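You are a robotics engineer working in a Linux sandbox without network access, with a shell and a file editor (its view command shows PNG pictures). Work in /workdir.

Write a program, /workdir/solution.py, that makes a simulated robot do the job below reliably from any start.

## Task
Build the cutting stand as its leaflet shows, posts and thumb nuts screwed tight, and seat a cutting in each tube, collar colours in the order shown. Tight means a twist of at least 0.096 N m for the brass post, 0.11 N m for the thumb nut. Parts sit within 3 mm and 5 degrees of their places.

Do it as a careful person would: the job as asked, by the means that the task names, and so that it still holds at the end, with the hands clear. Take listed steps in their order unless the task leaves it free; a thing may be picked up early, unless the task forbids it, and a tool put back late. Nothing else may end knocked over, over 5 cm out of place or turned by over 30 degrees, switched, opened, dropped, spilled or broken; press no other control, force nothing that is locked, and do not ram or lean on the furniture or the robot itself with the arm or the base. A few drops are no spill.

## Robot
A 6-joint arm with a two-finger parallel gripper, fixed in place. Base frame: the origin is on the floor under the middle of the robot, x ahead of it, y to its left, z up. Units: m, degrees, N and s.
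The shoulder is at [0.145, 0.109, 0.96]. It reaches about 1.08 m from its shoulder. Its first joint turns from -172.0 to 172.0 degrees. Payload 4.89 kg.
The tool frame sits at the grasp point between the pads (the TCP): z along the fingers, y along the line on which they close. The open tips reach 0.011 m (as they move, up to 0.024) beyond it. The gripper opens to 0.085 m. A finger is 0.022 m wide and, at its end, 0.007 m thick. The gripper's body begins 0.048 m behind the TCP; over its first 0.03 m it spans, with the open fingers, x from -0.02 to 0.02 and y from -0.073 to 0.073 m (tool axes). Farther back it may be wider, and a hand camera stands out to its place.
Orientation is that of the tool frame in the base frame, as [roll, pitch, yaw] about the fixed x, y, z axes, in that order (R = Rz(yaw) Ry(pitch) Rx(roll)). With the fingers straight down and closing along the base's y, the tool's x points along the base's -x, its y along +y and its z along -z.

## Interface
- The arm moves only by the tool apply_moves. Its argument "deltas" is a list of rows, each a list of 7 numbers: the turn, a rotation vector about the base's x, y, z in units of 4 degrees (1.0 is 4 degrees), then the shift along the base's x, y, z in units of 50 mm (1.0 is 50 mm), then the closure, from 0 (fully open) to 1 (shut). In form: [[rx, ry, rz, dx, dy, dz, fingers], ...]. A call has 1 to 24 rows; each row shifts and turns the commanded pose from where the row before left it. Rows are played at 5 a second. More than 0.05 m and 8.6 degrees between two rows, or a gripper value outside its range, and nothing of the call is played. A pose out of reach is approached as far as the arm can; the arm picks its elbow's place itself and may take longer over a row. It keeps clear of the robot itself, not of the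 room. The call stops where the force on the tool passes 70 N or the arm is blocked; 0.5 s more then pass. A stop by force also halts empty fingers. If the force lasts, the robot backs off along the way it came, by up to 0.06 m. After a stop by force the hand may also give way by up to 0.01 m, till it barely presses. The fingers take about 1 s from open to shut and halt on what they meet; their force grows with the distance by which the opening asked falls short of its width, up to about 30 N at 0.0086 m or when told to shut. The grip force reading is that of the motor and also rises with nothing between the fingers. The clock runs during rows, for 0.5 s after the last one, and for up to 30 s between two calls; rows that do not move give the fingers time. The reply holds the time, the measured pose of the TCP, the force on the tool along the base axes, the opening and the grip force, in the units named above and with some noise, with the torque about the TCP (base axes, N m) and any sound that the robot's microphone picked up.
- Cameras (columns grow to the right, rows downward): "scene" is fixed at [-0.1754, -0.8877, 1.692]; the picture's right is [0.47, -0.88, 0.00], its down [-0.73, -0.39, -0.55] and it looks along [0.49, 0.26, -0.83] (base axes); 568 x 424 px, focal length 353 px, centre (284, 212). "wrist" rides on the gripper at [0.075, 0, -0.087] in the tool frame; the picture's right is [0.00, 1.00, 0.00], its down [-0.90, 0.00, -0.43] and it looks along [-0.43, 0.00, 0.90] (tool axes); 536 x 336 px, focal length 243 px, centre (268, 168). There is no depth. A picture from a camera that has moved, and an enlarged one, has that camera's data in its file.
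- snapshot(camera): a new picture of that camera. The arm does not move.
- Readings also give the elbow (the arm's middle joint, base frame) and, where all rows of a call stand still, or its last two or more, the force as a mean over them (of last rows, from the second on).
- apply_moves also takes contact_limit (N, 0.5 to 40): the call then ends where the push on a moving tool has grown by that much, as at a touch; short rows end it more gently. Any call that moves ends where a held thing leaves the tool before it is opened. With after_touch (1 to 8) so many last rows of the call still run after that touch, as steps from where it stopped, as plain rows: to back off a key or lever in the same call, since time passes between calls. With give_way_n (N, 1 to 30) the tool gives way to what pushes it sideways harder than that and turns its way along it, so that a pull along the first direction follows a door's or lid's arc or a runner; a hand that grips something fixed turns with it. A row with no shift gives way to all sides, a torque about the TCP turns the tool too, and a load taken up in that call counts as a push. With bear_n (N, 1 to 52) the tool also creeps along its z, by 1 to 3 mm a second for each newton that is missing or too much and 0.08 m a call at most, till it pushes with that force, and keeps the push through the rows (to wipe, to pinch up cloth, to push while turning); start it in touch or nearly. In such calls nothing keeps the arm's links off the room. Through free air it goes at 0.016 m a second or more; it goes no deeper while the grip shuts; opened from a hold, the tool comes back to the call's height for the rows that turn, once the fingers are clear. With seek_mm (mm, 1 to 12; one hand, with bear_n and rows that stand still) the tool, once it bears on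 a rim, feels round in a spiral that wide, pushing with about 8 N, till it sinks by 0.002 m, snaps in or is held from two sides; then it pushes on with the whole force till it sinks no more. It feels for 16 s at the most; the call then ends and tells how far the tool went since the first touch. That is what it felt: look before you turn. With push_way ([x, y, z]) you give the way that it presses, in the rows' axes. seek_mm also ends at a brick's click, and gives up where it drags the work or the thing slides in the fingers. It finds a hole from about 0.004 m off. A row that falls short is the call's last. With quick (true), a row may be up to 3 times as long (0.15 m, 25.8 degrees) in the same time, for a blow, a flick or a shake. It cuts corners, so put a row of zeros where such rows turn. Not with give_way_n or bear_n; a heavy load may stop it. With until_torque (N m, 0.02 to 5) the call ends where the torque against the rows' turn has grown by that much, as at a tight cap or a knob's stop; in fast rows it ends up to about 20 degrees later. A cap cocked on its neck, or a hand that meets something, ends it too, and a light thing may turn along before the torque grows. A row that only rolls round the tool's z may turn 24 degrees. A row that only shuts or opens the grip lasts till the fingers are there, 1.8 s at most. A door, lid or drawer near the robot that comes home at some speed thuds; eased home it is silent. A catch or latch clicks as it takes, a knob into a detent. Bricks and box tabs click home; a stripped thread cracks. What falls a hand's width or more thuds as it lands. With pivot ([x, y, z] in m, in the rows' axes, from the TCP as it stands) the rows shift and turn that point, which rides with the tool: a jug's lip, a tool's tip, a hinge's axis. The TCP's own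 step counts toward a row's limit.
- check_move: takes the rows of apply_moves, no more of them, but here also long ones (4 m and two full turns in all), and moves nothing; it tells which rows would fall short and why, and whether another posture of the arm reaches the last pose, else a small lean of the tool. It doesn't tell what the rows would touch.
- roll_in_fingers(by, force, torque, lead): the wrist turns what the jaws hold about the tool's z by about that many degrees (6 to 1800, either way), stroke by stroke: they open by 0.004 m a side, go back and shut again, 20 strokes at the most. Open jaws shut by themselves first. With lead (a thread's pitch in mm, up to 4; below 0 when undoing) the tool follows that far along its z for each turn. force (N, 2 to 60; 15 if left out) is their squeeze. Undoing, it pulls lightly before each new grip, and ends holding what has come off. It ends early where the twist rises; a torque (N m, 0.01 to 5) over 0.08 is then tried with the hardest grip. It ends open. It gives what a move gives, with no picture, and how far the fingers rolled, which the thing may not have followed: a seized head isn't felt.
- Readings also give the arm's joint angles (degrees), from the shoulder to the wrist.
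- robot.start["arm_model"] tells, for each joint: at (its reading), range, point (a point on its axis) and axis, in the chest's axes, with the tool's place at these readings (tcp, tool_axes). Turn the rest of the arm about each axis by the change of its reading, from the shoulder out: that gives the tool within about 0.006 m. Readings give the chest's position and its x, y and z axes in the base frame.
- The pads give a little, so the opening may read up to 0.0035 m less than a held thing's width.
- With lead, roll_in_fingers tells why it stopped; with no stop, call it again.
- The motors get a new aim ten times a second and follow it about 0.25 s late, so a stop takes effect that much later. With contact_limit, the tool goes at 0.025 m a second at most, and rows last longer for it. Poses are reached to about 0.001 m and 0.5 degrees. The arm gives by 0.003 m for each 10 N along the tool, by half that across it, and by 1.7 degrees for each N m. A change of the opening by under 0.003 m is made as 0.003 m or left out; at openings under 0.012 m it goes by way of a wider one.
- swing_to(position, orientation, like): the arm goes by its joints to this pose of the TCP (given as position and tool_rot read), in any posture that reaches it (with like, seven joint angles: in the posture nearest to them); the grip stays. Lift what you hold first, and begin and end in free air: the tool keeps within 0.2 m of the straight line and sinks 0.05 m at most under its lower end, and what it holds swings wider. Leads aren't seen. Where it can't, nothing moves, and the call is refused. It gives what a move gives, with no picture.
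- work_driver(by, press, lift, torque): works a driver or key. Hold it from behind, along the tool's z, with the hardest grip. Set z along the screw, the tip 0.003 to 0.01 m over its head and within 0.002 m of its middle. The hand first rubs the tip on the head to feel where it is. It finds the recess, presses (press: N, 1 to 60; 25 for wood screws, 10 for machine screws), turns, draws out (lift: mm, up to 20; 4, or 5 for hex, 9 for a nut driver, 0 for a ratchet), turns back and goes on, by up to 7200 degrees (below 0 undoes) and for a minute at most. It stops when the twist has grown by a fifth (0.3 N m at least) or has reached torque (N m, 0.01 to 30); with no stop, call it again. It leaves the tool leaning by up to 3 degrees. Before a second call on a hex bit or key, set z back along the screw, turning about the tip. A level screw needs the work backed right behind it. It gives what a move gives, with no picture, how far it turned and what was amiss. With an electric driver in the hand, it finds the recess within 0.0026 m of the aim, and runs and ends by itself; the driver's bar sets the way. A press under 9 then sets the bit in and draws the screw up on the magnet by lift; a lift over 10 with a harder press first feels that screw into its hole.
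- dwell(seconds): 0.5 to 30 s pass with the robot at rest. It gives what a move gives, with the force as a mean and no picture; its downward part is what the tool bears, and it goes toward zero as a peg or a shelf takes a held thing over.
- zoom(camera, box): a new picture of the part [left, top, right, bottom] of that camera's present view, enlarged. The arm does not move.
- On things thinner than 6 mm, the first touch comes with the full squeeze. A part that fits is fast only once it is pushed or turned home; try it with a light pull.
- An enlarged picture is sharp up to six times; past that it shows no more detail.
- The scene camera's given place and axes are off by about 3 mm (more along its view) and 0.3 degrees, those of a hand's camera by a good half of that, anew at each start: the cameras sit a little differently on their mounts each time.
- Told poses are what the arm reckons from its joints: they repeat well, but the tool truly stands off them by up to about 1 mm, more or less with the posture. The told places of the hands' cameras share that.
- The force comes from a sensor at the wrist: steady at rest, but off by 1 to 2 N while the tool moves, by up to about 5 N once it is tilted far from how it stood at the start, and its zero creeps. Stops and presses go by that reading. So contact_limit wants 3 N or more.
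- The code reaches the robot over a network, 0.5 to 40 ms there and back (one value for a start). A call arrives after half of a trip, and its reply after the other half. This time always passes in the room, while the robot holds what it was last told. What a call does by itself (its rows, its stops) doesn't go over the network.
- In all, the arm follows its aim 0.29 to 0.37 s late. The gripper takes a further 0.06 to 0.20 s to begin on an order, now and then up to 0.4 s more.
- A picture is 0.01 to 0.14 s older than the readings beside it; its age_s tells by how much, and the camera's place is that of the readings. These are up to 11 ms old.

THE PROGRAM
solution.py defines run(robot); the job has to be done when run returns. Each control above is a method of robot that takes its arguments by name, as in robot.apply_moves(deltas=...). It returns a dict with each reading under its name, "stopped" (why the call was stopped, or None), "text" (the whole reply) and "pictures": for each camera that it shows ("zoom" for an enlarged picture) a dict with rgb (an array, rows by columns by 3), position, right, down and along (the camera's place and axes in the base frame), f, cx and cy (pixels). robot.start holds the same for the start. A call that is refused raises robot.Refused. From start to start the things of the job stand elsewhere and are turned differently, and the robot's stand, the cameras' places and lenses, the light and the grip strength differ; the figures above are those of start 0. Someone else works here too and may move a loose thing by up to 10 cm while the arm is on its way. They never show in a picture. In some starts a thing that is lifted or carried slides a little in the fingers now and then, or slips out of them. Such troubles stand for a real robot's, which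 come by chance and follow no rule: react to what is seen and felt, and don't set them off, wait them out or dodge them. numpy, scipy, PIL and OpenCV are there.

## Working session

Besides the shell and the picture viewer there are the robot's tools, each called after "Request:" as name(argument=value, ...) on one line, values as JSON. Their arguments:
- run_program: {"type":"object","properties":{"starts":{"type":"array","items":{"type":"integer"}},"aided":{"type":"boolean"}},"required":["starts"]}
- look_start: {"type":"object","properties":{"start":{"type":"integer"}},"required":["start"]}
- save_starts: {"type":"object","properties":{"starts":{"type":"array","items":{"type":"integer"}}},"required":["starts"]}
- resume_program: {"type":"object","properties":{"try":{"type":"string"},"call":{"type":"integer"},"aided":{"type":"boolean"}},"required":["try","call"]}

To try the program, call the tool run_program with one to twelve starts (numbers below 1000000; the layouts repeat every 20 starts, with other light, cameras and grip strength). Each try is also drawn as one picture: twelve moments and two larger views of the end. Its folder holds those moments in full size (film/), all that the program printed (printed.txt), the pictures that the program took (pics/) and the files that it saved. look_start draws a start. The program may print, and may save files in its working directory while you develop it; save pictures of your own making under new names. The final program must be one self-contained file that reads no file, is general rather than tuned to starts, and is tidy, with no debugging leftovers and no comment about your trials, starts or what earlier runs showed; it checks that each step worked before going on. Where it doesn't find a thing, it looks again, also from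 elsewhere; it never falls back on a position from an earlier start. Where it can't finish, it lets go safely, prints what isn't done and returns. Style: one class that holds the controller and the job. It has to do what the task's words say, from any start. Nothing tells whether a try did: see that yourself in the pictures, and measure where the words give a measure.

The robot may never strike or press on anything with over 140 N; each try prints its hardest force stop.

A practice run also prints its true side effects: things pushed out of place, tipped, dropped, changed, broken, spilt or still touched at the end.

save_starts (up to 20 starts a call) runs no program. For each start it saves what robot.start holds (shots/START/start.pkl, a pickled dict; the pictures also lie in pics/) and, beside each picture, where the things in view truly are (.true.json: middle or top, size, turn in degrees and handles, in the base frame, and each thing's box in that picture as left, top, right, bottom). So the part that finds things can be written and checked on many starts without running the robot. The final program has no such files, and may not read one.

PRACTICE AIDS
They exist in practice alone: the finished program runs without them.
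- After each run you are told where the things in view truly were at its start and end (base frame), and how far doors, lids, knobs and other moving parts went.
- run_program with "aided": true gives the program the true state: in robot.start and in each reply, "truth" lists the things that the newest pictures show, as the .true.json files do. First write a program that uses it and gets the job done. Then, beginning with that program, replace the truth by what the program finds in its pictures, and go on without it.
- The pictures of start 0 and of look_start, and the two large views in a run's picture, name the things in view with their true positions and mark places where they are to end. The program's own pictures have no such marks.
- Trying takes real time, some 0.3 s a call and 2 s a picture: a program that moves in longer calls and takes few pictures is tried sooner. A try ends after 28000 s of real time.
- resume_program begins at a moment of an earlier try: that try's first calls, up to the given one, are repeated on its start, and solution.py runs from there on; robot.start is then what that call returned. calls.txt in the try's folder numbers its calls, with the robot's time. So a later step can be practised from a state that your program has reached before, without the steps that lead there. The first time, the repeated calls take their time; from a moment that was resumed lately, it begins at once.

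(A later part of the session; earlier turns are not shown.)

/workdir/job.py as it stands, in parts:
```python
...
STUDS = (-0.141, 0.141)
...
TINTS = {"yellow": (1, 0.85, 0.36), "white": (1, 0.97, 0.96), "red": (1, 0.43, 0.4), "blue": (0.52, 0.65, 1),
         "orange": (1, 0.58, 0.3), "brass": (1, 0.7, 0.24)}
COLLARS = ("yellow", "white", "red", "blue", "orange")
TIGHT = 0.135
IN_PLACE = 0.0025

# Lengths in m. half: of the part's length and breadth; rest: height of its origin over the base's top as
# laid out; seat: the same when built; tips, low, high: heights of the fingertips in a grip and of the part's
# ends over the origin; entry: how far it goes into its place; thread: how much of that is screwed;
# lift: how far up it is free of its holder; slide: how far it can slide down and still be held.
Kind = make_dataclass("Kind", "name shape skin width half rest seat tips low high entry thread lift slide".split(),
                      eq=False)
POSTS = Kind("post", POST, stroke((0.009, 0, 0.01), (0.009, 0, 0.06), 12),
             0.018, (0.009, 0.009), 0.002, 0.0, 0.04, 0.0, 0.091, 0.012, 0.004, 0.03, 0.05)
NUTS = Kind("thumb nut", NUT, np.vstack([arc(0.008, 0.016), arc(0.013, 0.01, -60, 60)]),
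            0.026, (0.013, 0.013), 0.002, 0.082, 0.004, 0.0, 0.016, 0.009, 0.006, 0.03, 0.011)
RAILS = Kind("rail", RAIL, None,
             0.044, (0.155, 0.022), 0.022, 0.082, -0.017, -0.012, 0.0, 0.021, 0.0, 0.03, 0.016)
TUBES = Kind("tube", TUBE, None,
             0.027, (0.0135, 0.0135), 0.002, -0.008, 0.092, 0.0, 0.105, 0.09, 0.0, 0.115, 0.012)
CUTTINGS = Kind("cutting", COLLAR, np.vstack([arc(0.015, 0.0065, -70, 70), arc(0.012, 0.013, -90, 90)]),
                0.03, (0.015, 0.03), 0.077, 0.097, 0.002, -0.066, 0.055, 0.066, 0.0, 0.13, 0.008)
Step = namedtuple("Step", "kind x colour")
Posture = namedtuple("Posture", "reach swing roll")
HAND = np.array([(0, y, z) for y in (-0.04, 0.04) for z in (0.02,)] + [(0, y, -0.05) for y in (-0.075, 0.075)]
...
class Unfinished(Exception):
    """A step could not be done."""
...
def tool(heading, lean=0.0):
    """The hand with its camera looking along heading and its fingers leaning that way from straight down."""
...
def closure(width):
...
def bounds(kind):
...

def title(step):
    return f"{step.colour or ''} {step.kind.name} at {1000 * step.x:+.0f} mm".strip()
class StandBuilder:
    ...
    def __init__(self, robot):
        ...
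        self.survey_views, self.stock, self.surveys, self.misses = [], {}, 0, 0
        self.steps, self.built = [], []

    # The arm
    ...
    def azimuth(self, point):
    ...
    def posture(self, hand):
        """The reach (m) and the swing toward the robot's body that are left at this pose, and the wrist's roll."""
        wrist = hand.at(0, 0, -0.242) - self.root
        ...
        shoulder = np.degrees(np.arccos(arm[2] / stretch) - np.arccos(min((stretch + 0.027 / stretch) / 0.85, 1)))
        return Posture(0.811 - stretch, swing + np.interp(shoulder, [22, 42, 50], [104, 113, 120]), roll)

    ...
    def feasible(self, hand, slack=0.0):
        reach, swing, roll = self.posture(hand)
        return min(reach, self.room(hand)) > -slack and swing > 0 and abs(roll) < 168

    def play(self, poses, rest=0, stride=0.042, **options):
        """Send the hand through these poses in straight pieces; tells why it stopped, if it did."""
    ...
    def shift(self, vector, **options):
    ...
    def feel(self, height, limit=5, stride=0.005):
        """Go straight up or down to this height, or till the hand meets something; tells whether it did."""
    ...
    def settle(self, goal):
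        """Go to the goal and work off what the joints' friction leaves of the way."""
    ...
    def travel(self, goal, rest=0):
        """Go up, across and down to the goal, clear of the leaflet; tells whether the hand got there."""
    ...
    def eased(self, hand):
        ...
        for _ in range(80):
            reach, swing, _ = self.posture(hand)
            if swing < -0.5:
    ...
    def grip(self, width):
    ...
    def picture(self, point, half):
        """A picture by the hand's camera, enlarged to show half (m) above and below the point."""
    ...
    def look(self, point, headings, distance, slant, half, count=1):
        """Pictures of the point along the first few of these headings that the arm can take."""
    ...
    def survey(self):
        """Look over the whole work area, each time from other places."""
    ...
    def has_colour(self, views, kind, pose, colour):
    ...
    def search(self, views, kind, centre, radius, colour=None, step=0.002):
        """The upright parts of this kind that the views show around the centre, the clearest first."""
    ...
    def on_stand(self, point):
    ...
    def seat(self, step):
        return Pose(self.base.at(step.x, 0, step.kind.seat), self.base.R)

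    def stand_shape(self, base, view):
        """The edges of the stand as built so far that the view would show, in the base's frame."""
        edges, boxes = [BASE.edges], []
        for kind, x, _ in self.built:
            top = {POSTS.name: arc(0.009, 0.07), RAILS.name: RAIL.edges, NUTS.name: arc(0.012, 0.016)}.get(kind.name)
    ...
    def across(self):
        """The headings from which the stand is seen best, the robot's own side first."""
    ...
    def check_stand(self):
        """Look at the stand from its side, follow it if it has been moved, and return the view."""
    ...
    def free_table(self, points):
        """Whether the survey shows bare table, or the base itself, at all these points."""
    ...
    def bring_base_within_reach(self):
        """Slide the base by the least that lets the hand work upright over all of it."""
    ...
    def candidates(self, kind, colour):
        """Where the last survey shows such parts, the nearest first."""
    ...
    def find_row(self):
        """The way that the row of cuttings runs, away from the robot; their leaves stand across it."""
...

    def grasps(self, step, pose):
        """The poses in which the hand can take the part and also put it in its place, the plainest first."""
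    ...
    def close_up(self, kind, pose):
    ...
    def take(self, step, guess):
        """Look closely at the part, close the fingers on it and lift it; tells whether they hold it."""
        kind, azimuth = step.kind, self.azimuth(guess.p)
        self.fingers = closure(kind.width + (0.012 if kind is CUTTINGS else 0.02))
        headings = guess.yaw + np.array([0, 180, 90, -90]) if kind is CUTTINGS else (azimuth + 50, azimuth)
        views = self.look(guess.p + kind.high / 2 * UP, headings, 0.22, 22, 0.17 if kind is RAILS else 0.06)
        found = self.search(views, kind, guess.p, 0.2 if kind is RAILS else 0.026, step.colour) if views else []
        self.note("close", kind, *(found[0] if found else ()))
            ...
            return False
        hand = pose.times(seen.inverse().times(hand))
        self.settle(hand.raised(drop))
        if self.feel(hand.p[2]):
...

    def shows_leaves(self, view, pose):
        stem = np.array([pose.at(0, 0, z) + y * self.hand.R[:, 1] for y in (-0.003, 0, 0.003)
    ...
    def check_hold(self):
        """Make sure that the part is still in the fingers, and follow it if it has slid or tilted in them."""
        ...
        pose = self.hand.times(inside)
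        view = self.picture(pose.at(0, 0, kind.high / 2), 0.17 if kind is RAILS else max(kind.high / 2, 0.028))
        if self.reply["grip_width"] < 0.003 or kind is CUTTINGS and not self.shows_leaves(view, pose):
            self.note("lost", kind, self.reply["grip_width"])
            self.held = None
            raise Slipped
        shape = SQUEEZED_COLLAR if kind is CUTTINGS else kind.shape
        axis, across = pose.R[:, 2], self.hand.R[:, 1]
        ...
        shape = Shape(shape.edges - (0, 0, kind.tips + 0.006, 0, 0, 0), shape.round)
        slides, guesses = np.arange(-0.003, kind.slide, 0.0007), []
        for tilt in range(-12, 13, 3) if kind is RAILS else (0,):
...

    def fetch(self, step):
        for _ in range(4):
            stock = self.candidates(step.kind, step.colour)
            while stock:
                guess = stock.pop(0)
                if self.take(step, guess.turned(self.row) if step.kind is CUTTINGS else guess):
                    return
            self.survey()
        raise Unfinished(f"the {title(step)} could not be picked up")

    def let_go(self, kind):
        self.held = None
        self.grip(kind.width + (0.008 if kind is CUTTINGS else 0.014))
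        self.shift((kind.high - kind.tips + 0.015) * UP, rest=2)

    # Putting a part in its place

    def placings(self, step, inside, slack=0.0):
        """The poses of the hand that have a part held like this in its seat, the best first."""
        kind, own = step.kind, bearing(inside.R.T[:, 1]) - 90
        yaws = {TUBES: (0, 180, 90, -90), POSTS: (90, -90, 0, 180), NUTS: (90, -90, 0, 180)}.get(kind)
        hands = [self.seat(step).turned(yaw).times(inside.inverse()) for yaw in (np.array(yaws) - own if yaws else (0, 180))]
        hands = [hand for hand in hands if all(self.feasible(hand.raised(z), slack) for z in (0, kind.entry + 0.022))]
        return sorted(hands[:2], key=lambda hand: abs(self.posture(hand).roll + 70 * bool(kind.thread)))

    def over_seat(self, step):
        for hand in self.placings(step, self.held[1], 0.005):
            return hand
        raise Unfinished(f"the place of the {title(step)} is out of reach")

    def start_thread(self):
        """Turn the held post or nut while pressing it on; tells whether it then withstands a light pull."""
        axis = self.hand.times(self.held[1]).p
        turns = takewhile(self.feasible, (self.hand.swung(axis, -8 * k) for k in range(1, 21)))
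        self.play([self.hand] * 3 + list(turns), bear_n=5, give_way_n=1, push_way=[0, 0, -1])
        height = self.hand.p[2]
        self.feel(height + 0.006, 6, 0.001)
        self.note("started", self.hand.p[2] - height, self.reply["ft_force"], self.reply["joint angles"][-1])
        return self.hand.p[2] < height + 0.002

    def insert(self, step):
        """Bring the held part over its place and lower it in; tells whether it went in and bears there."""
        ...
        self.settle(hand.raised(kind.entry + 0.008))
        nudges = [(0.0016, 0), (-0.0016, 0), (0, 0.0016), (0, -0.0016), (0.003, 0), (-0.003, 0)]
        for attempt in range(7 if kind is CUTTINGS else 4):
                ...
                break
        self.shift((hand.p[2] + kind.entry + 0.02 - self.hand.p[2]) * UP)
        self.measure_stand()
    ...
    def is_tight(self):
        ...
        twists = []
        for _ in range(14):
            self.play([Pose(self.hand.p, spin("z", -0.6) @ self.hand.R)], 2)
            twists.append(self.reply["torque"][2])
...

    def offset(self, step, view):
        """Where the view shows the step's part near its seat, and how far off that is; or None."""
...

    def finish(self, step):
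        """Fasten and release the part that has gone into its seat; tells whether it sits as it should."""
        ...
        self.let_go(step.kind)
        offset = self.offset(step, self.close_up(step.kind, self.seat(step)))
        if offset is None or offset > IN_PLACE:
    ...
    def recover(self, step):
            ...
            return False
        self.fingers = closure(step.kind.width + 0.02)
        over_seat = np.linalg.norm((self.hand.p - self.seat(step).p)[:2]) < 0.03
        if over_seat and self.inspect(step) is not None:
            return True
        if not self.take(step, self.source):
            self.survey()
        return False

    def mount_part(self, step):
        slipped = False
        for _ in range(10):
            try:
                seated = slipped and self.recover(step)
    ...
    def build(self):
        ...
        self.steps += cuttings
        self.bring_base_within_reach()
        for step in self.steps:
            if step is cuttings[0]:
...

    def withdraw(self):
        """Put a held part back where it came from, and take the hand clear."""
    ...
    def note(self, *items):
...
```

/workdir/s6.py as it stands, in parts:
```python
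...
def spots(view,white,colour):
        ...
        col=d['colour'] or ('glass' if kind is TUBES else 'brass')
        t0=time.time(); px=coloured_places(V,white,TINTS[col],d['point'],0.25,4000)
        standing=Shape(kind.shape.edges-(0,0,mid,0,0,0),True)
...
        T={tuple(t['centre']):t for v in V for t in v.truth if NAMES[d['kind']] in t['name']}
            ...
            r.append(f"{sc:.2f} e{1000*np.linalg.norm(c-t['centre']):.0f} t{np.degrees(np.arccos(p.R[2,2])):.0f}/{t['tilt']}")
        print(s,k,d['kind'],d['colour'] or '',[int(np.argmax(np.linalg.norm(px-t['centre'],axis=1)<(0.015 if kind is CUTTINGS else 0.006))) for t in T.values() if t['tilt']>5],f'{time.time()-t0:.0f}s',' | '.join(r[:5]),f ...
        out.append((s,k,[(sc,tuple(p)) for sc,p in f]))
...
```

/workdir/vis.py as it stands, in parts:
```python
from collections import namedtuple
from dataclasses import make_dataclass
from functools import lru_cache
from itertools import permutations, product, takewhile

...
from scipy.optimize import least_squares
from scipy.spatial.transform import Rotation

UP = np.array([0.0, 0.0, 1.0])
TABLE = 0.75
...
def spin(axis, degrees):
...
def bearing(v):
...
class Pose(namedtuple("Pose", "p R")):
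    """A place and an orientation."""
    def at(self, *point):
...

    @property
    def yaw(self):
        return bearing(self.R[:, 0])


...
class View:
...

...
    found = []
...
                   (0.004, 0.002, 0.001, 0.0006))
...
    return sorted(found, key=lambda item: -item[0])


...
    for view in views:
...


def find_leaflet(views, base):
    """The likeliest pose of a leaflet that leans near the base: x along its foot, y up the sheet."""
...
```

```bash
cd /workdir && python3 - <<'E'
import re
s=open('vis.py').read()
a=s.index('def find_tumbled'); b=s.index('def find_leaflet')
s=s[:a]+'''def find_tumbled(views, standing, fallen, places, turns, count):
    """The likeliest poses of a round part among these places and orientations, the best first."""
    shapes = [fallen if turn[2, 2] < 1 else standing for turn in turns]
    scores = np.array([likeness(views, shape, places, turn, 0.002) for shape, turn in zip(shapes, turns)])
    found = []
    while len(found) < count and scores.max(initial=0) > 0.1:
        k, i = np.unravel_index(scores.argmax(), scores.shape)
        scores[np.ix_([turn[:, 2] @ turns[k][:, 2] > 0.8 for turn in turns],
                      np.linalg.norm(places - places[i], axis=1) < 0.015)] = 0
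        tilt = 0.1 * (shapes[k] is fallen)
        pose = fit(views, shapes[k], Pose(places[i], turns[k]), (0.003, 0.003, 0.003, tilt, tilt, 0),
                   (0.004, 0.002, 0.001, 0.0006))
        found.append((rating(views, shapes[k], pose), pose))
    return sorted(found, key=lambda item: -item[0])


def coloured_places(views, white, wanted, centre, radius, count):
    """The places over the table at which two views agree best on a patch of the wanted tint."""
    grid = np.array([floor_grid(np.r_[centre[:2], TABLE + z], radius, 0.004) for z in np.arange(0.009, 0.135, 0.006)])
    patches = [np.zeros(grid.shape[:3])] * 2
    for view in views:
        match = np.exp(-np.sum((tint(view.light, white) - wanted) ** 2, 2) / 0.12 ** 2)
        match = (match * np.minimum((view.light / white).max(2) / 0.5, 1) ** 2).astype(np.float32)
        scale = view.scale(view.hit(view.centre, TABLE * UP))
        patch = cv2.GaussianBlur(match, (0, 0), 0.004 * scale) - 0.7 * cv2.GaussianBlur(match, (0, 0), 0.02 * scale)
        patches.append(view.sample(patch * view.clear, view.project(grid)))
    best = np.sort(patches, 0)[-3:]
    scores = (np.sqrt(best[-1] * best[-2]) + 0.5 * best[0]).ravel()
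    return grid.reshape(-1, 3)[np.argsort(-scores)[:count]]


'''+s[b:]
open('vis.py','w').write(s)
s=open('s6.py').read()
s=s.replace("px=[spots(v,white,col) for v in V]","px=coloured_places(V,white,TINTS[col],d['point'],0.25,4000)")
s=s.replace("f=find_tumbled(V,standing,fallen,px,8)","f=find_tumbled(V,standing,fallen,px,attitudes((0,45,73,90,107,179),15),12)")
s=s.replace("[len(p) for p in px]","[int(np.argmax(np.linalg.norm(px-t['centre'],axis=1)<(0.015 if kind is CUTTINGS else 0.006))) for t in T.values() if t['tilt']>5]")
open('s6.py','w').write(s)
E
python3 s6.py
```

```text
83 0 thumb nut  [0] 4s 0.78 e7 t121/0 | 0.76 e2 t173/180
83 1 post  [355] 10s 0.77 e2 t0/0 | 0.65 e1 t90/90 | 0.42 e35 t0/0 | 0.38 e212 t73/0 | 0.38 e21 t107/90
83 2 cutting yellow [14] 8s 0.56 e344 t0/98 | 0.44 e314 t0/98 | 0.39 e298 t47/98 | 0.36 e20 t0/98 | 0.34 e337 t63/98
83 3 thumb nut  [167, 15] 5s 0.73 e2 t33/180 | 0.55 e3 t178/45
83 4 post  [116] 9s 0.70 e1 t0/0 | 0.46 e3 t93/90 | 0.46 e206 t44/90 | 0.40 e213 t107/0 | 0.40 e221 t116/0
83 5 tube  [235] 7s 0.63 e2 t0/0 | 0.63 e2 t0/0 | 0.62 e2 t0/0 | 0.53 e20 t0/0 | 0.51 e66 t45/0
83 6 cutting white [0, 28] 8s 0.63 e2 t90/90 | 0.27 e216 t0/90 | 0.24 e203 t46/90 | 0.24 e94 t74/90 | 0.23 e111 t97/90
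83 7 cutting red [2290, 0] 8s 0.67 e5 t0/0 | 0.57 e2 t0/0 | 0.39 e16 t0/0 | 0.30 e137 t0/0 | 0.26 e118 t0/0
88 0 thumb nut  [1540] 5s 0.80 e4 t0/180 | 0.80 e2 t44/0
88 1 post  [] 9s 0.83 e2 t0/0 | 0.78 e0 t0/0 | 0.59 e16 t0/0 | 0.44 e56 t0/0 | 0.42 e62 t105/0
88 2 tube  [84] 8s 0.66 e1 t0/0 | 0.62 e1 t0/0 | 0.60 e2 t0/0 | 0.58 e2 t0/0 | 0.55 e24 t179/0
88 3 cutting yellow [0] 7s 0.65 e2 t91/90 | 0.61 e349 t0/90 | 0.45 e338 t0/90 | 0.43 e162 t0/90 | 0.38 e146 t0/90
88 4 thumb nut  [0] 6s 0.85 e1 t0/0 | 0.69 e7 t176/0 | 0.40 e71 t173/0
88 5 post  [995] 10s 0.79 e1 t0/0 | 0.69 e2 t90/90 | 0.47 e32 t44/90 | 0.46 e32 t44/90 | 0.45 e9 t45/90
88 6 tube  [1256, 43] 9s 0.63 e1 t0/0 | 0.52 e8 t90/90 | 0.47 e20 t180/0 | 0.44 e21 t179/0 | 0.40 e6 t74/90
88 7 cutting white [0] 8s 0.62 e2 t0/0 | 0.41 e14 t0/0 | 0.35 e73 t0/0 | 0.30 e71 t92/0 | 0.29 e58 t45/0
88 8 cutting red [0] 9s 0.53 e5 t0/0 | 0.41 e10 t0/0 | 0.36 e128 t48/0 | 0.35 e39 t66/0 | 0.33 e154 t0/0
96 0 thumb nut  [] 6s 0.86 e2 t42/0 | 0.64 e16 t44/0 | 0.42 e70 t162/0
96 1 post  [] 9s 0.82 e1 t0/0 | 0.74 e2 t0/0 | 0.55 e14 t0/0 | 0.54 e17 t0/0 | 0.53 e268 t96/0
96 2 tube  [0] 8s 0.65 e1 t0/0 | 0.59 e113 t52/0 | 0.57 e1 t180/0 | 0.55 e0 t180/0 | 0.54 e122 t45/0
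96 3 cutting yellow [0] 7s 0.55 e2 t89/88 | 0.39 e221 t178/88 | 0.39 e221 t178/88 | 0.38 e222 t0/88 | 0.35 e11 t50/88
96 4 thumb nut  [850] 5s 0.63 e269 t167/90 | 0.60 e264 t169/90 | 0.40 e6 t54/90 | 0.40 e253 t38/90
96 5 post  [577, 0] 9s 0.65 e1 t109/109 | 0.47 e9 t75/90 | 0.44 e220 t79/90 | 0.44 e188 t105/90 | 0.43 e179 t117/90
96 6 tube  [0, 52] 9s 0.67 e4 t90/90 | 0.59 e1 t0/0 | 0.50 e15 t107/90 | 0.50 e27 t47/90 | 0.48 e19 t46/90
96 7 cutting white [0, 0] 9s 0.38 e5 t74/90 | 0.35 e97 t75/88 | 0.32 e99 t71/88 | 0.31 e142 t49/88 | 0.30 e157 t50/88
96 8 cutting red [0, 0] 8s 0.60 e3 t0/0 | 0.43 e4 t0/0 | 0.35 e164 t0/0 | 0.33 e143 t0/0 | 0.32 e52 t44/0
```

```bash
cd /workdir && python3 - <<'E'
s=open('vis.py').read()
a=s.index('def find_tumbled'); b=s.index('def find_leaflet')
s=s[:a]+'''def find_tumbled(views, standing, fallen, places, tilts, count):
    """The likeliest poses of a round part at these places and tilts, one to a spot, the best first."""
    turns = attitudes(tilts, 15)
    shapes = [fallen if turn[2, 2] < 1 else standing for turn in turns]
    scores = np.array([likeness(views, shape, places, turn, 0.002) for shape, turn in zip(shapes, turns)])
    found = []
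    while len(found) < count and scores.max(initial=0) > 0.1:
        spot = np.linalg.norm(places - places[scores.max(0).argmax()], axis=1) < 0.022
        near, fits = scores * spot, []
        for _ in range(4):
            k, i = np.unravel_index(near.argmax(), near.shape)
            near[[turn[:, 2] @ turns[k][:, 2] > 0.85 for turn in turns]] = -1
            tilt = 0.1 * (shapes[k] is fallen)
            pose = fit(views, shapes[k], Pose(places[i], turns[k]), (0.003, 0.003, 0.003, tilt, tilt, 0),
                       (0.005, 0.003, 0.0015, 0.0008, 0.0005))
            fits.append((rating(views, shapes[k], pose), pose))
        found.append(max(fits, key=lambda item: item[0]))
        scores[:, spot] = 0
    return sorted(found, key=lambda item: -item[0])


def coloured_places(views, white, wanted, centre, radius):
    """Places over the table, in the order of how well the views agree on a patch of the wanted tint there."""
    grid = np.array([floor_grid(np.r_[centre[:2], TABLE + z], radius, 0.004) for z in np.arange(0.009, 0.135, 0.006)])
    patches = [np.zeros(grid.shape[:3], np.float32)] * 2
    for view in views:
        match = np.exp(-np.sum((tint(view.light, white) - wanted) ** 2, 2) / 0.12 ** 2)
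        match = (match * np.minimum((view.light / white).max(2) / 0.5, 1) ** 2).astype(np.float32)
        scale = view.scale(view.hit(view.centre, TABLE * UP))
        patch = cv2.GaussianBlur(match, (0, 0), 0.004 * scale) - 0.7 * cv2.GaussianBlur(match, (0, 0), 0.02 * scale)
        patches.append(view.sample(patch * view.clear, view.project(grid)))
    third, second, first = np.sort(patches, 0)[-3:]
    return grid.reshape(-1, 3)[np.argsort(-np.sqrt(first * second) - 0.5 * third, axis=None)[:40000]]


'''+s[b:]
s=s.replace('''    @property
    def yaw(self):
        return bearing(self.R[:, 0])
''','''    def flipped(self, height):
        """Turned end for end about the point of its z at this height."""
        return Pose(self.at(0, 0, 2 * height), self.R @ spin("y", 180))

    @property
    def yaw(self):
        return bearing(self.R[:, 0])

    @property
    def tilt(self):
        return float(np.degrees(np.arccos(np.clip(self.R[2, 2], -1, 1))))
''')
open('vis.py','w').write(s)

s=open('job.py').read()
def rep(a,b,n=1):
    global s
    assert s.count(a)==n,(a,s.count(a))
    s=s.replace(a,b)
def between(a,b,new):
    global s
    i=s.index(a); j=s.index(b,i)
    s=s[:i]+new+s[j:]
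rep('''"brass": (1, 0.7, 0.24)}''','''"brass": (1, 0.7, 0.24), "glass": (0.78, 0.98, 0.92)}''')
between('# Lengths in m.','Step = namedtuple','''# Lengths in m. half: of the part's length and breadth; rest: height of its origin over the base's top as
# laid out; seat: the same when built; tips, low, middle, high: heights over the origin of the fingertips in a
# grip, of the part's foot, of the middle of its body and of its top; entry: how far it goes into its place;
# thread: how much of that is screwed; lift: how far up it is free of its holder; slide: how far it can slide
# down and still be held.
Kind = make_dataclass("Kind", """name shape fallen skin
    width half rest seat tips low middle high entry thread lift slide""".split(), eq=False)
POSTS = Kind("post", POST, FALLEN_POST, stroke((0.009, 0, 0.01), (0.009, 0, 0.06), 12),
             0.018, (0.009, 0.009), 0.002, 0.0, 0.04, 0.0, 0.035, 0.091, 0.012, 0.004, 0.03, 0.05)
NUTS = Kind("thumb nut", NUT, FALLEN_NUT, np.vstack([arc(0.008, 0.016), arc(0.013, 0.01, -60, 60)]),
            0.026, (0.013, 0.013), 0.002, 0.082, 0.004, 0.0, 0.0105, 0.016, 0.009, 0.006, 0.03, 0.011)
RAILS = Kind("rail", RAIL, None, None,
             0.044, (0.155, 0.022), 0.022, 0.082, -0.017, -0.012, 0.0, 0.0, 0.021, 0.0, 0.03, 0.016)
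TUBES = Kind("tube", TUBE, FALLEN_TUBE, None,
             0.027, (0.0135, 0.0135), 0.002, -0.008, 0.092, 0.0, 0.0525, 0.105, 0.09, 0.0, 0.115, 0.012)
CUTTINGS = Kind("cutting", COLLAR, FALLEN_CUTTING, np.vstack([arc(0.015, 0.0065, -70, 70), arc(0.012, 0.013, -90, 90)]),
                0.03, (0.015, 0.03), 0.077, 0.097, 0.002, -0.066, 0.006, 0.055, 0.066, 0.0, 0.13, 0.008)
''')
rep('''"reach swing roll")''','''"reach swing roll joints")''')
rep('''def title(step):''','''def hand_points(opening):
    """Points all over the outside of the hand and its camera."""
    y = opening / 2
    heights, xs, ys = np.transpose([(-0.19, 0.045, 0.045), (-0.09, 0.04, 0.045), (-0.075, 0.02, 0.066), (-0.045, 0.02, 0.066),
                                    (-0.012, 0.014, y + 0.028), (0.0, 0.011, y + 0.011), (0.024, 0.011, y + 0.007)])
    return np.array([(u * np.interp(z, heights, xs), v * np.interp(z, heights, ys), z)
                     for z in np.arange(0.024, -0.19, -0.008) for u in (-1, 0, 1)
                     for v in ((-1, 1) if z > -0.048 else (-1, -0.5, 0, 0.5, 1))]
                    + list(product((0.06, 0.075, 0.09), (-0.03, 0, 0.03), (-0.078, -0.11))))


def distances(points, columns):
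    """How far each point is from the nearest of these columns, each a pose and a corner of its top."""
    gaps = [np.ones(len(points))]
    for pose, corner in columns:
        q = (points - pose.p) @ pose.R
        gaps.append((np.c_[np.abs(q[:, :2]), q[:, 2]] - corner).max(1))
    return np.min(gaps, 0)


def title(step):''')
rep('''        self.steps, self.built = [], []
''','''        self.steps, self.built, self.homes, self.waiting = [], [], [], []
''')
rep('''        """The reach (m) and the swing toward the robot's body that are left at this pose, and the wrist's roll."""''',
    '''        """The reach (m) and the swing toward the robot's body left at this pose, the wrist's roll and its joints."""''')
rep('''        return Posture(0.811 - stretch, swing + np.interp(shoulder, [22, 42, 50], [104, 113, 120]), roll)''',
    '''        return Posture(0.811 - stretch, swing + np.interp(shoulder, [22, 42, 50], [104, 113, 120]), roll,
                       self.root + np.array([wrist, wrist - 0.1 * link, arm + 0.067 * across, arm]))''')
rep("reach, swing, roll = self.posture(hand)","reach, swing, roll, _ = self.posture(hand)")
rep("reach, swing, _ = self.posture(hand)","reach, swing, *_ = self.posture(hand)")
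rep('''    def play(self, poses''','''    def clearance(self, hand, points):
        """How far these points of the hand, and the wrist, are from coming too near the known things."""
        columns = [(self.base, (0.155, 0.0375, 0)), (Pose(TABLE * UP, np.eye(3)), (9, 9, 0)),
                   (Pose(self.leaflet.at(0, 0.15, 0), self.leaflet.R), (0.21, 0.15, 0))]
        columns += [(pose, bounds(kind)[1]) for kind, pose in self.parts()]
        columns += [(pose, (0.031, 0.026, 0.025 * (kind is TUBES))) for kind, pose in self.homes if kind in (TUBES, CUTTINGS)]
        margins = np.r_[np.interp(points[:, 2], [-0.05, 0.024], [0.007, 0.0005]), [0.065] * 4]
        return (distances(np.vstack([hand.p + points @ hand.R.T, self.posture(hand).joints]), columns) - margins).min()

    def play(self, poses''')
rep('''        return Pose(self.base.at(step.x, 0, step.kind.seat), self.base.R)
''','''        return Pose(self.base.at(step.x, 0, step.kind.seat), self.base.R)

    def parts(self):
        """The kinds and poses of the parts that are built in or still wait in their holders."""
        return self.waiting + [(step.kind, self.seat(step)) for step in self.built]
''')
rep('''    def grasps(self, step, pose):''','''    def take_stock(self):
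        """Note where all the parts wait."""
        self.find_row()
        for (kind, colour), count in Counter((step.kind, step.colour) for step in self.steps).items():
            self.homes += [(kind, pose.turned(self.row * (kind is not RAILS))) for pose in self.candidates(kind, colour)[:count]]
        self.waiting = list(self.homes)

    def grasps(self, step, pose):''')
rep('''        self.fingers = closure(kind.width + (0.012 if kind is CUTTINGS else 0.02))
''','''        self.fingers = closure(kind.width + (0.012 if kind is CUTTINGS else 0.02))
        if kind is CUTTINGS:
            guess = Pose(guess.p, spin("z", self.base.yaw if self.on_stand(guess.p) else self.row))
''')
between('''        hand = pose.times(seen.inverse().times(hand))
''','''    def shows_leaves''','''        if not self.seize(kind, pose, pose.times(seen.inverse().times(hand)), drop):
            return False
        self.shift(kind.lift * UP, rest=2)
        self.check_hold()
        return True

    def seize(self, kind, pose, hand, drop):
        """Come down by drop to this pose of the hand and close on the part; tells whether the fingers hold it."""
        self.settle(hand.raised(drop))
        if self.feel(hand.p[2]):
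            hand = self.hand.raised(0.001) if self.hand.p[2] < hand.p[2] + 0.004 + 0.005 * (kind is RAILS) else None
        if hand is not None:
            self.settle(hand)
            inside = self.hand.inverse().times(pose)
            width = self.grip(SQUEEZE if kind is CUTTINGS else 0)
            self.note("grip", kind, width, self.reply["finger_force"], self.reply["ft_force"])
            if self.reply["finger_force"] > 3 if kind is CUTTINGS else abs(width - kind.width) < 0.003:
                off_centre = inside.at(0, 0, kind.tips)[1]
                self.held, self.source = (kind, Pose(inside.p - (0, off_centre, 0), inside.R)), pose
                self.waiting = [item for item in self.waiting if np.linalg.norm(item[1].p - pose.p) > 0.02]
                return True
            self.grip(kind.width + 0.012)
        self.note("missed", kind, self.hand.p, self.reply["ft_force"], self.reply["torque"])
        self.misses += 1
        self.shift(drop * UP)
        return False

''')
rep("TIGHT = 0.135\n","TIGHT = 0.135\nSQUEEZE = 0.0185\n")
rep('''        view = self.picture(pose.at(0, 0, kind.high / 2), 0.17 if kind is RAILS else max(kind.high / 2, 0.028))
        if self.reply["grip_width"] < 0.003 or kind is CUTTINGS and not self.shows_leaves(view, pose):
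''','''        loose = kind is CUTTINGS and self.reply["finger_force"] < 2.5
        view = self.picture(pose.at(0, 0, kind.high / 2), 0.17 if kind is RAILS else max(kind.high / 2, 0.028) * (1 + loose))
        if self.reply["grip_width"] < 0.003 or loose and not self.shows_leaves(view, pose):
''')
rep("shape = SQUEEZED_COLLAR if kind is CUTTINGS else kind.shape","shape = SQUEEZED_COLLAR if kind is CUTTINGS and not loose else kind.shape")
rep("np.arange(-0.003, kind.slide, 0.0007)","np.arange(-0.003, 0.04 if loose else kind.slide, 0.0007)")
between('''    def fetch(self, step):''','''    # Putting a part''','''    def fetch(self, step):
        for attempt in range(4):
            stock = self.candidates(step.kind, step.colour)
            while stock:
                if self.take(step, stock.pop(0)):
                    return
            if attempt and self.rescue(step, self.survey_views, self.middle, 0.55):
                return
            self.survey()
        raise Unfinished(f"the {title(step)} could not be picked up")

    def let_go(self, kind):
        self.held = None
        self.grip(kind.width + (0.008 if kind is CUTTINGS else 0.014))
        self.shift(-(kind.high - kind.tips + 0.015) * self.hand.R[:, 2], rest=2)

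    # Getting a fallen part back

    def look_round(self, point, distance, half):
        headings = self.azimuth(point) + np.array([90, 0, -90, 180, 45, -45])
        return self.look(point, headings, distance, 20, half, 4)

    def sightings(self, step, views, centre, radius):
        """Where the views may show the step's part, at any height and tilt, with ratings, the best first."""
        kind = step.kind
        if kind is RAILS:
            guesses = [pose for z in (0.012, 0.03, 0.05, 0.075, 0.104)
                       for _, pose in find_slabs(views, RAIL, np.r_[centre[:2], TABLE + z], radius + 0.15, 1)]
            return ranked(views, RAIL, [fit(views, RAIL, guess, (0.005, 0.005, 0.01, 0.05, 0.1, 0.03),
                                            (0.012, 0.008, 0.005, 0.003, 0.0015, 0.0008)) for guess in guesses])
        places = coloured_places(views, self.white, TINTS[step.colour or ("glass" if kind is TUBES else "brass")], centre, radius)
        known = [(pose, (other.width / 2, other.width / 2, other.high)) for other, pose in self.parts() if other is not RAILS]
        places = places[distances(places, known) > 0.003][:1000 + int(12000 * radius)]
        standing = Shape(kind.shape.edges - (0, 0, kind.middle, 0, 0, 0), True)
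        found = find_tumbled(views, standing, kind.fallen, places, (0, 20, 45, 73, 90, 107, 135, 179), 2 + int(20 * radius))
        found = [(score, Pose(pose.at(0, 0, -kind.middle), pose.R)) for score, pose in found]
        return [(score, pose) for score, pose in found if self.has_colour(views, kind, pose, step.colour)]

    def right_way_round(self, kind, pose, views):
        """The pose of a nut or a lying tube, turned end for end if its foot is seen at the other end."""
        ends = [pose, pose.flipped(kind.middle)]
        if kind is NUTS:
            marks = [rating(views, NECK, end) + 0.15 * end.R[2, 2] for end in ends]
        elif kind is TUBES and pose.tilt > 45:
            way = bearing(pose.R[:, 2])
            views = [view for flip in (0, 180)
                     for view in self.look(pose.at(0, 0, kind.middle), way + flip + np.array([0, 30, -30]), 0.22, 42, 0.065)]
            disc = np.vstack([arc(radius, 0.001)[:, :3] for radius in (0.002, 0.005, 0.008)])
            seen = [np.vstack([colours(views, end.p + disc @ end.R.T), np.ones((1, 3))]) for end in ends]
            marks = [np.median(colour[:, 1] / colour[:, 0]) for colour in seen]
        else:
            return pose
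        self.note("ends", kind, marks)
        return ends[np.argmax(marks)]

    def examine(self, step, guess):
        """The pose of the step's part from close looks near the guess, or None if it is not there."""
        kind = step.kind
        centre = guess.at(0, 0, kind.middle)
        self.fingers = 0.0
        views = self.look_round(centre, 0.22, 0.19 if kind is RAILS else 0.03 + 0.45 * (kind.high - kind.low))
        found = self.sightings(step, views, centre, 0.04) if len(views) > 1 else []
        self.note("examined", kind, *(found[0] if found else ()))
        return self.right_way_round(kind, found[0][1], views) if found and found[0][0] > 0.4 else None

    def holds(self, kind, pose, spots, leans):
        """The poses in which the hand can close on the fallen part at these spots of its length, each with
        the part's pose turned about its length so that its y is level."""
        points = hand_points(kind.width + 0.012)
        upended = pose.tilt > 160
        for lean, spot, heading, flip in product(leans, spots, range(0, 360, 30) if upended else [bearing(pose.R[:, 2])], (0, 180)):
            part = Pose(pose.p, spin("z", heading) @ spin("y", 180 if upended else pose.tilt))
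            turn, point = tool(heading, lean) @ spin("z", flip), pose.at(0, 0, spot)
            hand = Pose(point - turn @ (0.011 * np.clip(-2 * turn[2, 0], -1, 1), 0, 0.024), turn)
            floor = min(part.at(kind.width / 2, 0, kind.middle * end)[2] for end in (0, 2)) if kind is not NUTS else \\
                min(part.at(0.013, 0, 0.016)[2], part.at(0.013, 0, 0.007)[2], part.at(0.007, 0, 0)[2])
            lowest = min(hand.at(x, 0, 0.024)[2] for x in (-0.011, 0.011))
            hand = hand.raised(max(point[2] - 0.01, max(floor, TABLE) + 0.0015) - lowest)
            if self.feasible(hand) and self.feasible(hand.raised(0.08)) and self.clearance(hand, points) > 0:
                yield hand, part

    def final_holds(self, step, pose):
        """The holds on the fallen part with which it can be set upright in its place."""
        leans = sorted((0, -15, -30, -38, -45, -52), key=lambda lean: max(-lean, abs(pose.tilt + lean)))
        for hand, part in self.holds(step.kind, pose, [step.kind.tips + 0.01], leans):
            if self.placings(step, hand.inverse().times(part)):
                yield hand, part

    def beds(self, step):
        """Poses on the bare table, amid the job's things, from which the lying part can be set upright."""
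        kind = step.kind
        corners = [pose.p for _, pose in self.homes] + [self.base.at(x, 0, 0) for x in STUDS] + [self.leaflet.p]
        region = Delaunay(np.array(corners)[:, :2])
        outskirts = np.array(list(product([0], (-0.022, 0, 0.022), np.arange(kind.low - 0.015, kind.high + 0.02, 0.012))))
        spots = floor_grid(np.r_[self.base.p[:2], TABLE + kind.width / 2], 0.24, 0.02).reshape(-1, 3)
        for spot in sorted(spots[region.find_simplex(spots[:, :2]) >= 0], key=lambda spot: np.linalg.norm(spot - self.base.p)):
            for heading in range(0, 360, 20):
                turn = spin("z", heading) @ spin("y", 90)
                pose = Pose(spot - kind.middle * turn[:, 2], turn)
                ground = pose.p + outskirts @ turn.T - kind.width / 2 * UP
                if (not any(map(self.on_stand, ground)) and self.free_table(ground[::2])
                        and next(self.final_holds(step, pose), None)):
                    yield pose
                    break

    def pick_up(self, kind, part, hand):
        """Take the fallen part with this hold and lift it clear; tells whether the fingers hold it."""
        self.fingers = closure(kind.width + 0.012)
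        if not (self.travel(hand.raised(0.15)) and not self.feel(hand.p[2] + 0.04) and self.seize(kind, part, hand, 0.04)):
            return False
        if self.feel(hand.p[2] + 0.1, 8):
            self.feel(hand.p[2])
            self.let_go(kind)
            return False
        self.check_hold()
        return True

    def move_to_bed(self, step, pose, skip):
        """Lay the fallen part down where it can be set upright from; returns where it now lies, or None."""
        kind, points = step.kind, hand_points(step.kind.width + 0.014)
        spots = [kind.middle] + [kind.middle * share for share in (1.6, 0.4) if kind in (POSTS, TUBES)]
        holds = list(self.holds(kind, pose, spots, (0, -15, 15, -30, 30, -45, 45)))
        holds = holds[skip % max(len(holds), 1):] + holds
        for bed in islice(self.beds(step), 12 if holds else 0):
            for hand, part in holds:
                laying = bed.times(part.inverse().times(hand))
                if laying.tilt > 130 and self.feasible(laying) and self.clearance(laying.raised(0.008), points) > 0:
                    self.note("bed", kind, bed.p, bearing(bed.R[:, 2]), 180 - hand.tilt, 180 - laying.tilt)
                    if not self.pick_up(kind, part, hand):
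                        return pose
                    laying = bed.times(self.held[1].inverse())
                    self.travel(laying.raised(0.15))
                    self.feel(laying.p[2] + 0.01)
                    self.feel(laying.p[2] - 0.005, 3, 0.0015)
                    self.let_go(kind)
                    return bed
        return None

    def rescue(self, step, views, centre, radius):
        """Look for the step's part, however it lies, and take it so that it can go in; tells whether it is held."""
        kind = step.kind
        found = self.sightings(step, views, centre, radius)
        self.note("sighted", [(round(score, 2), pose.p.round(3), round(pose.tilt)) for score, pose in found])
        for pose in [pose for score, pose in found[:4] if score > 0.28]:
            for attempt in range(6):
                pose = pose and self.examine(step, pose)
                if pose is None:
                    break
                if kind is not RAILS and pose.tilt < 14:
                    self.take(step, Pose(pose.p, np.eye(3)))
                else:
                    holds = ((hand, pose) for hand in self.grasps(step, pose)) if kind is RAILS else self.final_holds(step, pose)
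                    hand, part = next(islice(holds, attempt // 2 * 2, None), None) or next(self.final_holds(step, pose), (None, None)) if kind is not RAILS else next(holds, (None, None))
                    if hand is not None:
                        self.note("final hold", kind, 180 - hand.tilt)
                        self.pick_up(kind, part, hand)
                    else:
                        pose = None if kind is RAILS else self.move_to_bed(step, pose, attempt)
                if self.held:
                    return True
        return False

''')
open('job.py','w').write(s)
E
```

```text
(no output)
```

```bash
cd /workdir && grep -c "def rescue" job.py && python3 - <<'E'
s=open('vis.py').read()
s=s.replace("from collections import namedtuple","from collections import Counter, namedtuple").replace("from itertools import permutations","from itertools import islice, permutations").replace("from scipy.spatial.transform","from scipy.spatial import Delaunay\nfrom scipy.spatial.transform")
open('vis.py','w').write(s)
s=open('job.py').read()
def rep(a,b,n=1):
    global s
    assert s.count(a)==n,(a,s.count(a))
    s=s.replace(a,b)
def between(a,b,new):
    global s
    i=s.index(a); j=s.index(b,i)
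    s=s[:i]+new+s[j:]
between('''    def rescue(self''','''    # Putting a part''','''    def retrieve(self, step, pose):
        """Take the fallen part near this pose so that it can go into its place; tells whether it is held."""
        kind, failed = step.kind, 0
        for _ in range(6):
            pose = self.examine(step, pose)
            if pose is None:
                break
            holds = list(islice(self.final_holds(step, pose), 3))
            if kind is not RAILS and pose.tilt < 14:
                self.take(step, Pose(pose.p, np.eye(3)))
            elif holds and (failed < 2 or kind is RAILS):
                self.note("final hold", kind, 180 - holds[failed % len(holds)][0].tilt)
                self.pick_up(kind, *holds[failed % len(holds)])
            elif kind is not RAILS and (bed := self.move_to_bed(step, pose, failed)):
                pose, failed = bed, -1
            if self.held:
                return True
            failed += 1
        return False

    def rescue(self, step, views, centre, radius):
        """Look for the step's part, however it lies, and take it; tells whether it is held."""
        found = self.sightings(step, views, centre, radius)
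        self.note("sighted", [(round(score, 2), pose.p.round(3), round(pose.tilt)) for score, pose in found])
        return any(self.retrieve(step, pose) for score, pose in found[:4] if score > 0.28)

''')
between('''    def final_holds(self''','''    def beds''','''    def final_holds(self, step, pose):
        """The holds on the fallen part with which it can be set upright in its place."""
        if step.kind is RAILS:
            part, points = Pose(pose.p, spin("ZY", [pose.yaw, -np.degrees(np.arcsin(pose.R[2, 0]))])), hand_points(0.056)
            return ((hand, part) for hand in self.grasps(step, part) if self.clearance(hand.raised(0.008), points) > 0)
        leans = sorted((0, -15, -30, -38, -45, -52), key=lambda lean: max(-lean, abs(pose.tilt + lean)))
        return ((hand, part) for hand, part in self.holds(step.kind, pose, [step.kind.tips + 0.01], leans)
                if self.placings(step, hand.inverse().times(part)))

''')
rep("def pick_up(self, kind, part, hand):","def pick_up(self, kind, hand, part):")
rep('''                    if not self.pick_up(kind, part, hand):
                        return pose
''','''                    if not self.pick_up(kind, hand, part):
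                        return None
''')
rep('''        hands = [self.seat(step).turned(yaw).times(inside.inverse()) for yaw in (np.array(yaws) - own if yaws else (0, 180))]
        hands = [hand for hand in hands if all(self.feasible(hand.raised(z), slack) for z in (0, kind.entry + 0.022))]
''','''        steep = inside.tilt < 143
        if steep:
            yaws = [side + aside for aside in (0, 15, -15, 30, -30, 45, -45) for side in (90, -90)] * (inside.tilt > 124)
        hands = [self.seat(step).turned(yaw).times(inside.inverse()) for yaw in ((0, 180) if yaws is None else np.array(yaws) - own)]
        hands = [hand for hand in hands if all(self.feasible(hand.raised(z), slack) for z in (0, kind.entry + 0.022))]
        if steep:
            body = hand_points(kind.width)
            return [hand for hand in hands if self.clearance(hand, body[body[:, 2] < -0.03]) > -slack]
''')
between('''        nudges = [''','''        self.shift((hand.p[2] + kind.entry + 0.02''','''        for attempt in range(4):
            if attempt < 2:
                touched = (self.hand.p[2] > down + 0.016 and self.feel(down + 0.012, 5 + 4 * attempt)
                           or self.feel(down - 0.009, 4 + 4 * attempt, 0.002))
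            else:
                self.play([], 3, bear_n=8, seek_mm=2 * attempt, push_way=[0, 0, -1])
            self.note("lowered", kind, attempt, self.hand.p - hand.p, self.reply["ft_force"], bool(touched))
            height = self.hand.p[2] - down
            if kind is CUTTINGS and self.reply["finger_force"] < 2.5 and height < 0.02:
                return True
            if not touched or height < (-0.0028 if kind.thread else -0.007):
                break
            if height < (0.0055 if attempt else 0.0018) and (not kind.thread or self.start_thread()):
                return True
''')
between('''    def offset(self, step, view):''','''    def finish(self''','''    def offset(self, step, views):
        """How far from its seat the views show the step's part, or None if they do not show it there."""
        kind, seat = step.kind, self.seat(step)
        pose = fit(views, kind.shape, seat, (0.002, 0.002, 0, 0, 0, 0.02 * (kind is RAILS)), (0.002, 0.001, 0.0005))
        score = rating(views, kind.shape, pose) * self.has_colour(views, kind, pose, step.colour)
        if kind is not RAILS:
            score, pose = max([(score, pose)] + [(other - 0.06, place) for other, place in
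                                                 self.search(views, kind, seat.p, 0.008, step.colour, 0.001)],
                              key=lambda item: item[0])
        self.note("placed", kind, score, pose, (pose.p - seat.p) * 1000)
        return np.linalg.norm(pose.p - seat.p) if score > 0.38 else None

    def inspect(self, step):
        """Look at the step's seat from several sides; the least offset seen, or None for an empty seat."""
        offsets = []
        self.check_stand()
        for heading, slant in product(self.across()[:2], (48, 24)):
            views = self.look(self.seat(step).at(0, 0, step.kind.middle + 0.02 * (step.kind is TUBES)),
                              heading + np.array([45, -45, 20, -20]), 0.22, slant, 0.17 if step.kind is RAILS else 0.055, 2)
            offset = self.offset(step, views) if views else None
            if offset is not None:
                offsets.append(offset)
                if offset < IN_PLACE:
                    break
        return min(offsets, default=None)

''')
rep("offset = self.offset(step, self.close_up(step.kind, self.seat(step)))","offset = self.offset(step, [self.close_up(step.kind, self.seat(step))])")
between('''        self.fingers = closure(step.kind.width + 0.02)
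        over_seat''','''    def mount_part''','''        self.fingers = closure(step.kind.width + 0.02)
        point = np.r_[self.hand.p[:2], TABLE + 0.03]
        over_seat, over_source = (np.linalg.norm((point - pose.p)[:2]) < 0.04 for pose in (self.seat(step), self.source))
        if over_seat and self.inspect(step) is not None:
            return True
        if not (over_source and self.source.tilt < 1 and self.take(step, self.source)
                or self.rescue(step, self.look_round(point, 0.36, 0.21), point, 0.25)):
            self.survey()
        return False

''')
rep("        for _ in range(10):\n            try:","        for _ in range(14):\n            try:")
between('''        self.bring_base_within_reach()
''','''    def withdraw''','''        self.take_stock()
        self.bring_base_within_reach()
        for step in self.steps:
            self.mount_part(step)
        view = self.check_stand()
        for step in cuttings:
            offset = self.offset(step, [view])
            if offset is None or offset > IN_PLACE:
                offset = self.inspect(step)
            if offset is None or offset > IN_PLACE:
                self.built.remove(step)
                self.stock[CUTTINGS.name, step.colour] = [self.seat(step)]
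                self.mount_part(step)

''')
open('job.py','w').write(s)
E
cat vis.py job.py > /tmp/m.py && python3 -c "import sys; sys.path.insert(0,'/tmp'); import m" && python3 -m pyflakes /tmp/m.py; python3 --version; grep -n "def placings" -A16 job.py
```

```text
1
Python 3.13.15
813:    def placings(self, step, inside, slack=0.0):
814-        """The poses of the hand that have a part held like this in its seat, the best first."""
815-        kind, own = step.kind, bearing(inside.R.T[:, 1]) - 90
816-        yaws = {TUBES: (0, 180, 90, -90), POSTS: (90, -90, 0, 180), NUTS: (90, -90, 0, 180)}.get(kind)
817-        steep = inside.tilt < 143
818-        if steep:
819-            yaws = [side + aside for aside in (0, 15, -15, 30, -30, 45, -45) for side in (90, -90)] * (inside.tilt > 124)
820-        hands = [self.seat(step).turned(yaw).times(inside.inverse()) for yaw in ((0, 180) if yaws is None else np.array(yaws) - own)]
821-        hands = [hand for hand in hands if all(self.feasible(hand.raised(z), slack) for z in (0, kind.entry + 0.022))]
822-        if steep:
823-            body = hand_points(kind.width)
824-            return [hand for hand in hands if self.clearance(hand, body[body[:, 2] < -0.03]) > -slack]
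825-        return sorted(hands[:2], key=lambda hand: abs(self.posture(hand).roll + 70 * bool(kind.thread)))
826-
827-    def over_seat(self, step):
828-        for hand in self.placings(step, self.held[1], 0.005):
829-            return hand
python3.13: No module named pyflakes
```

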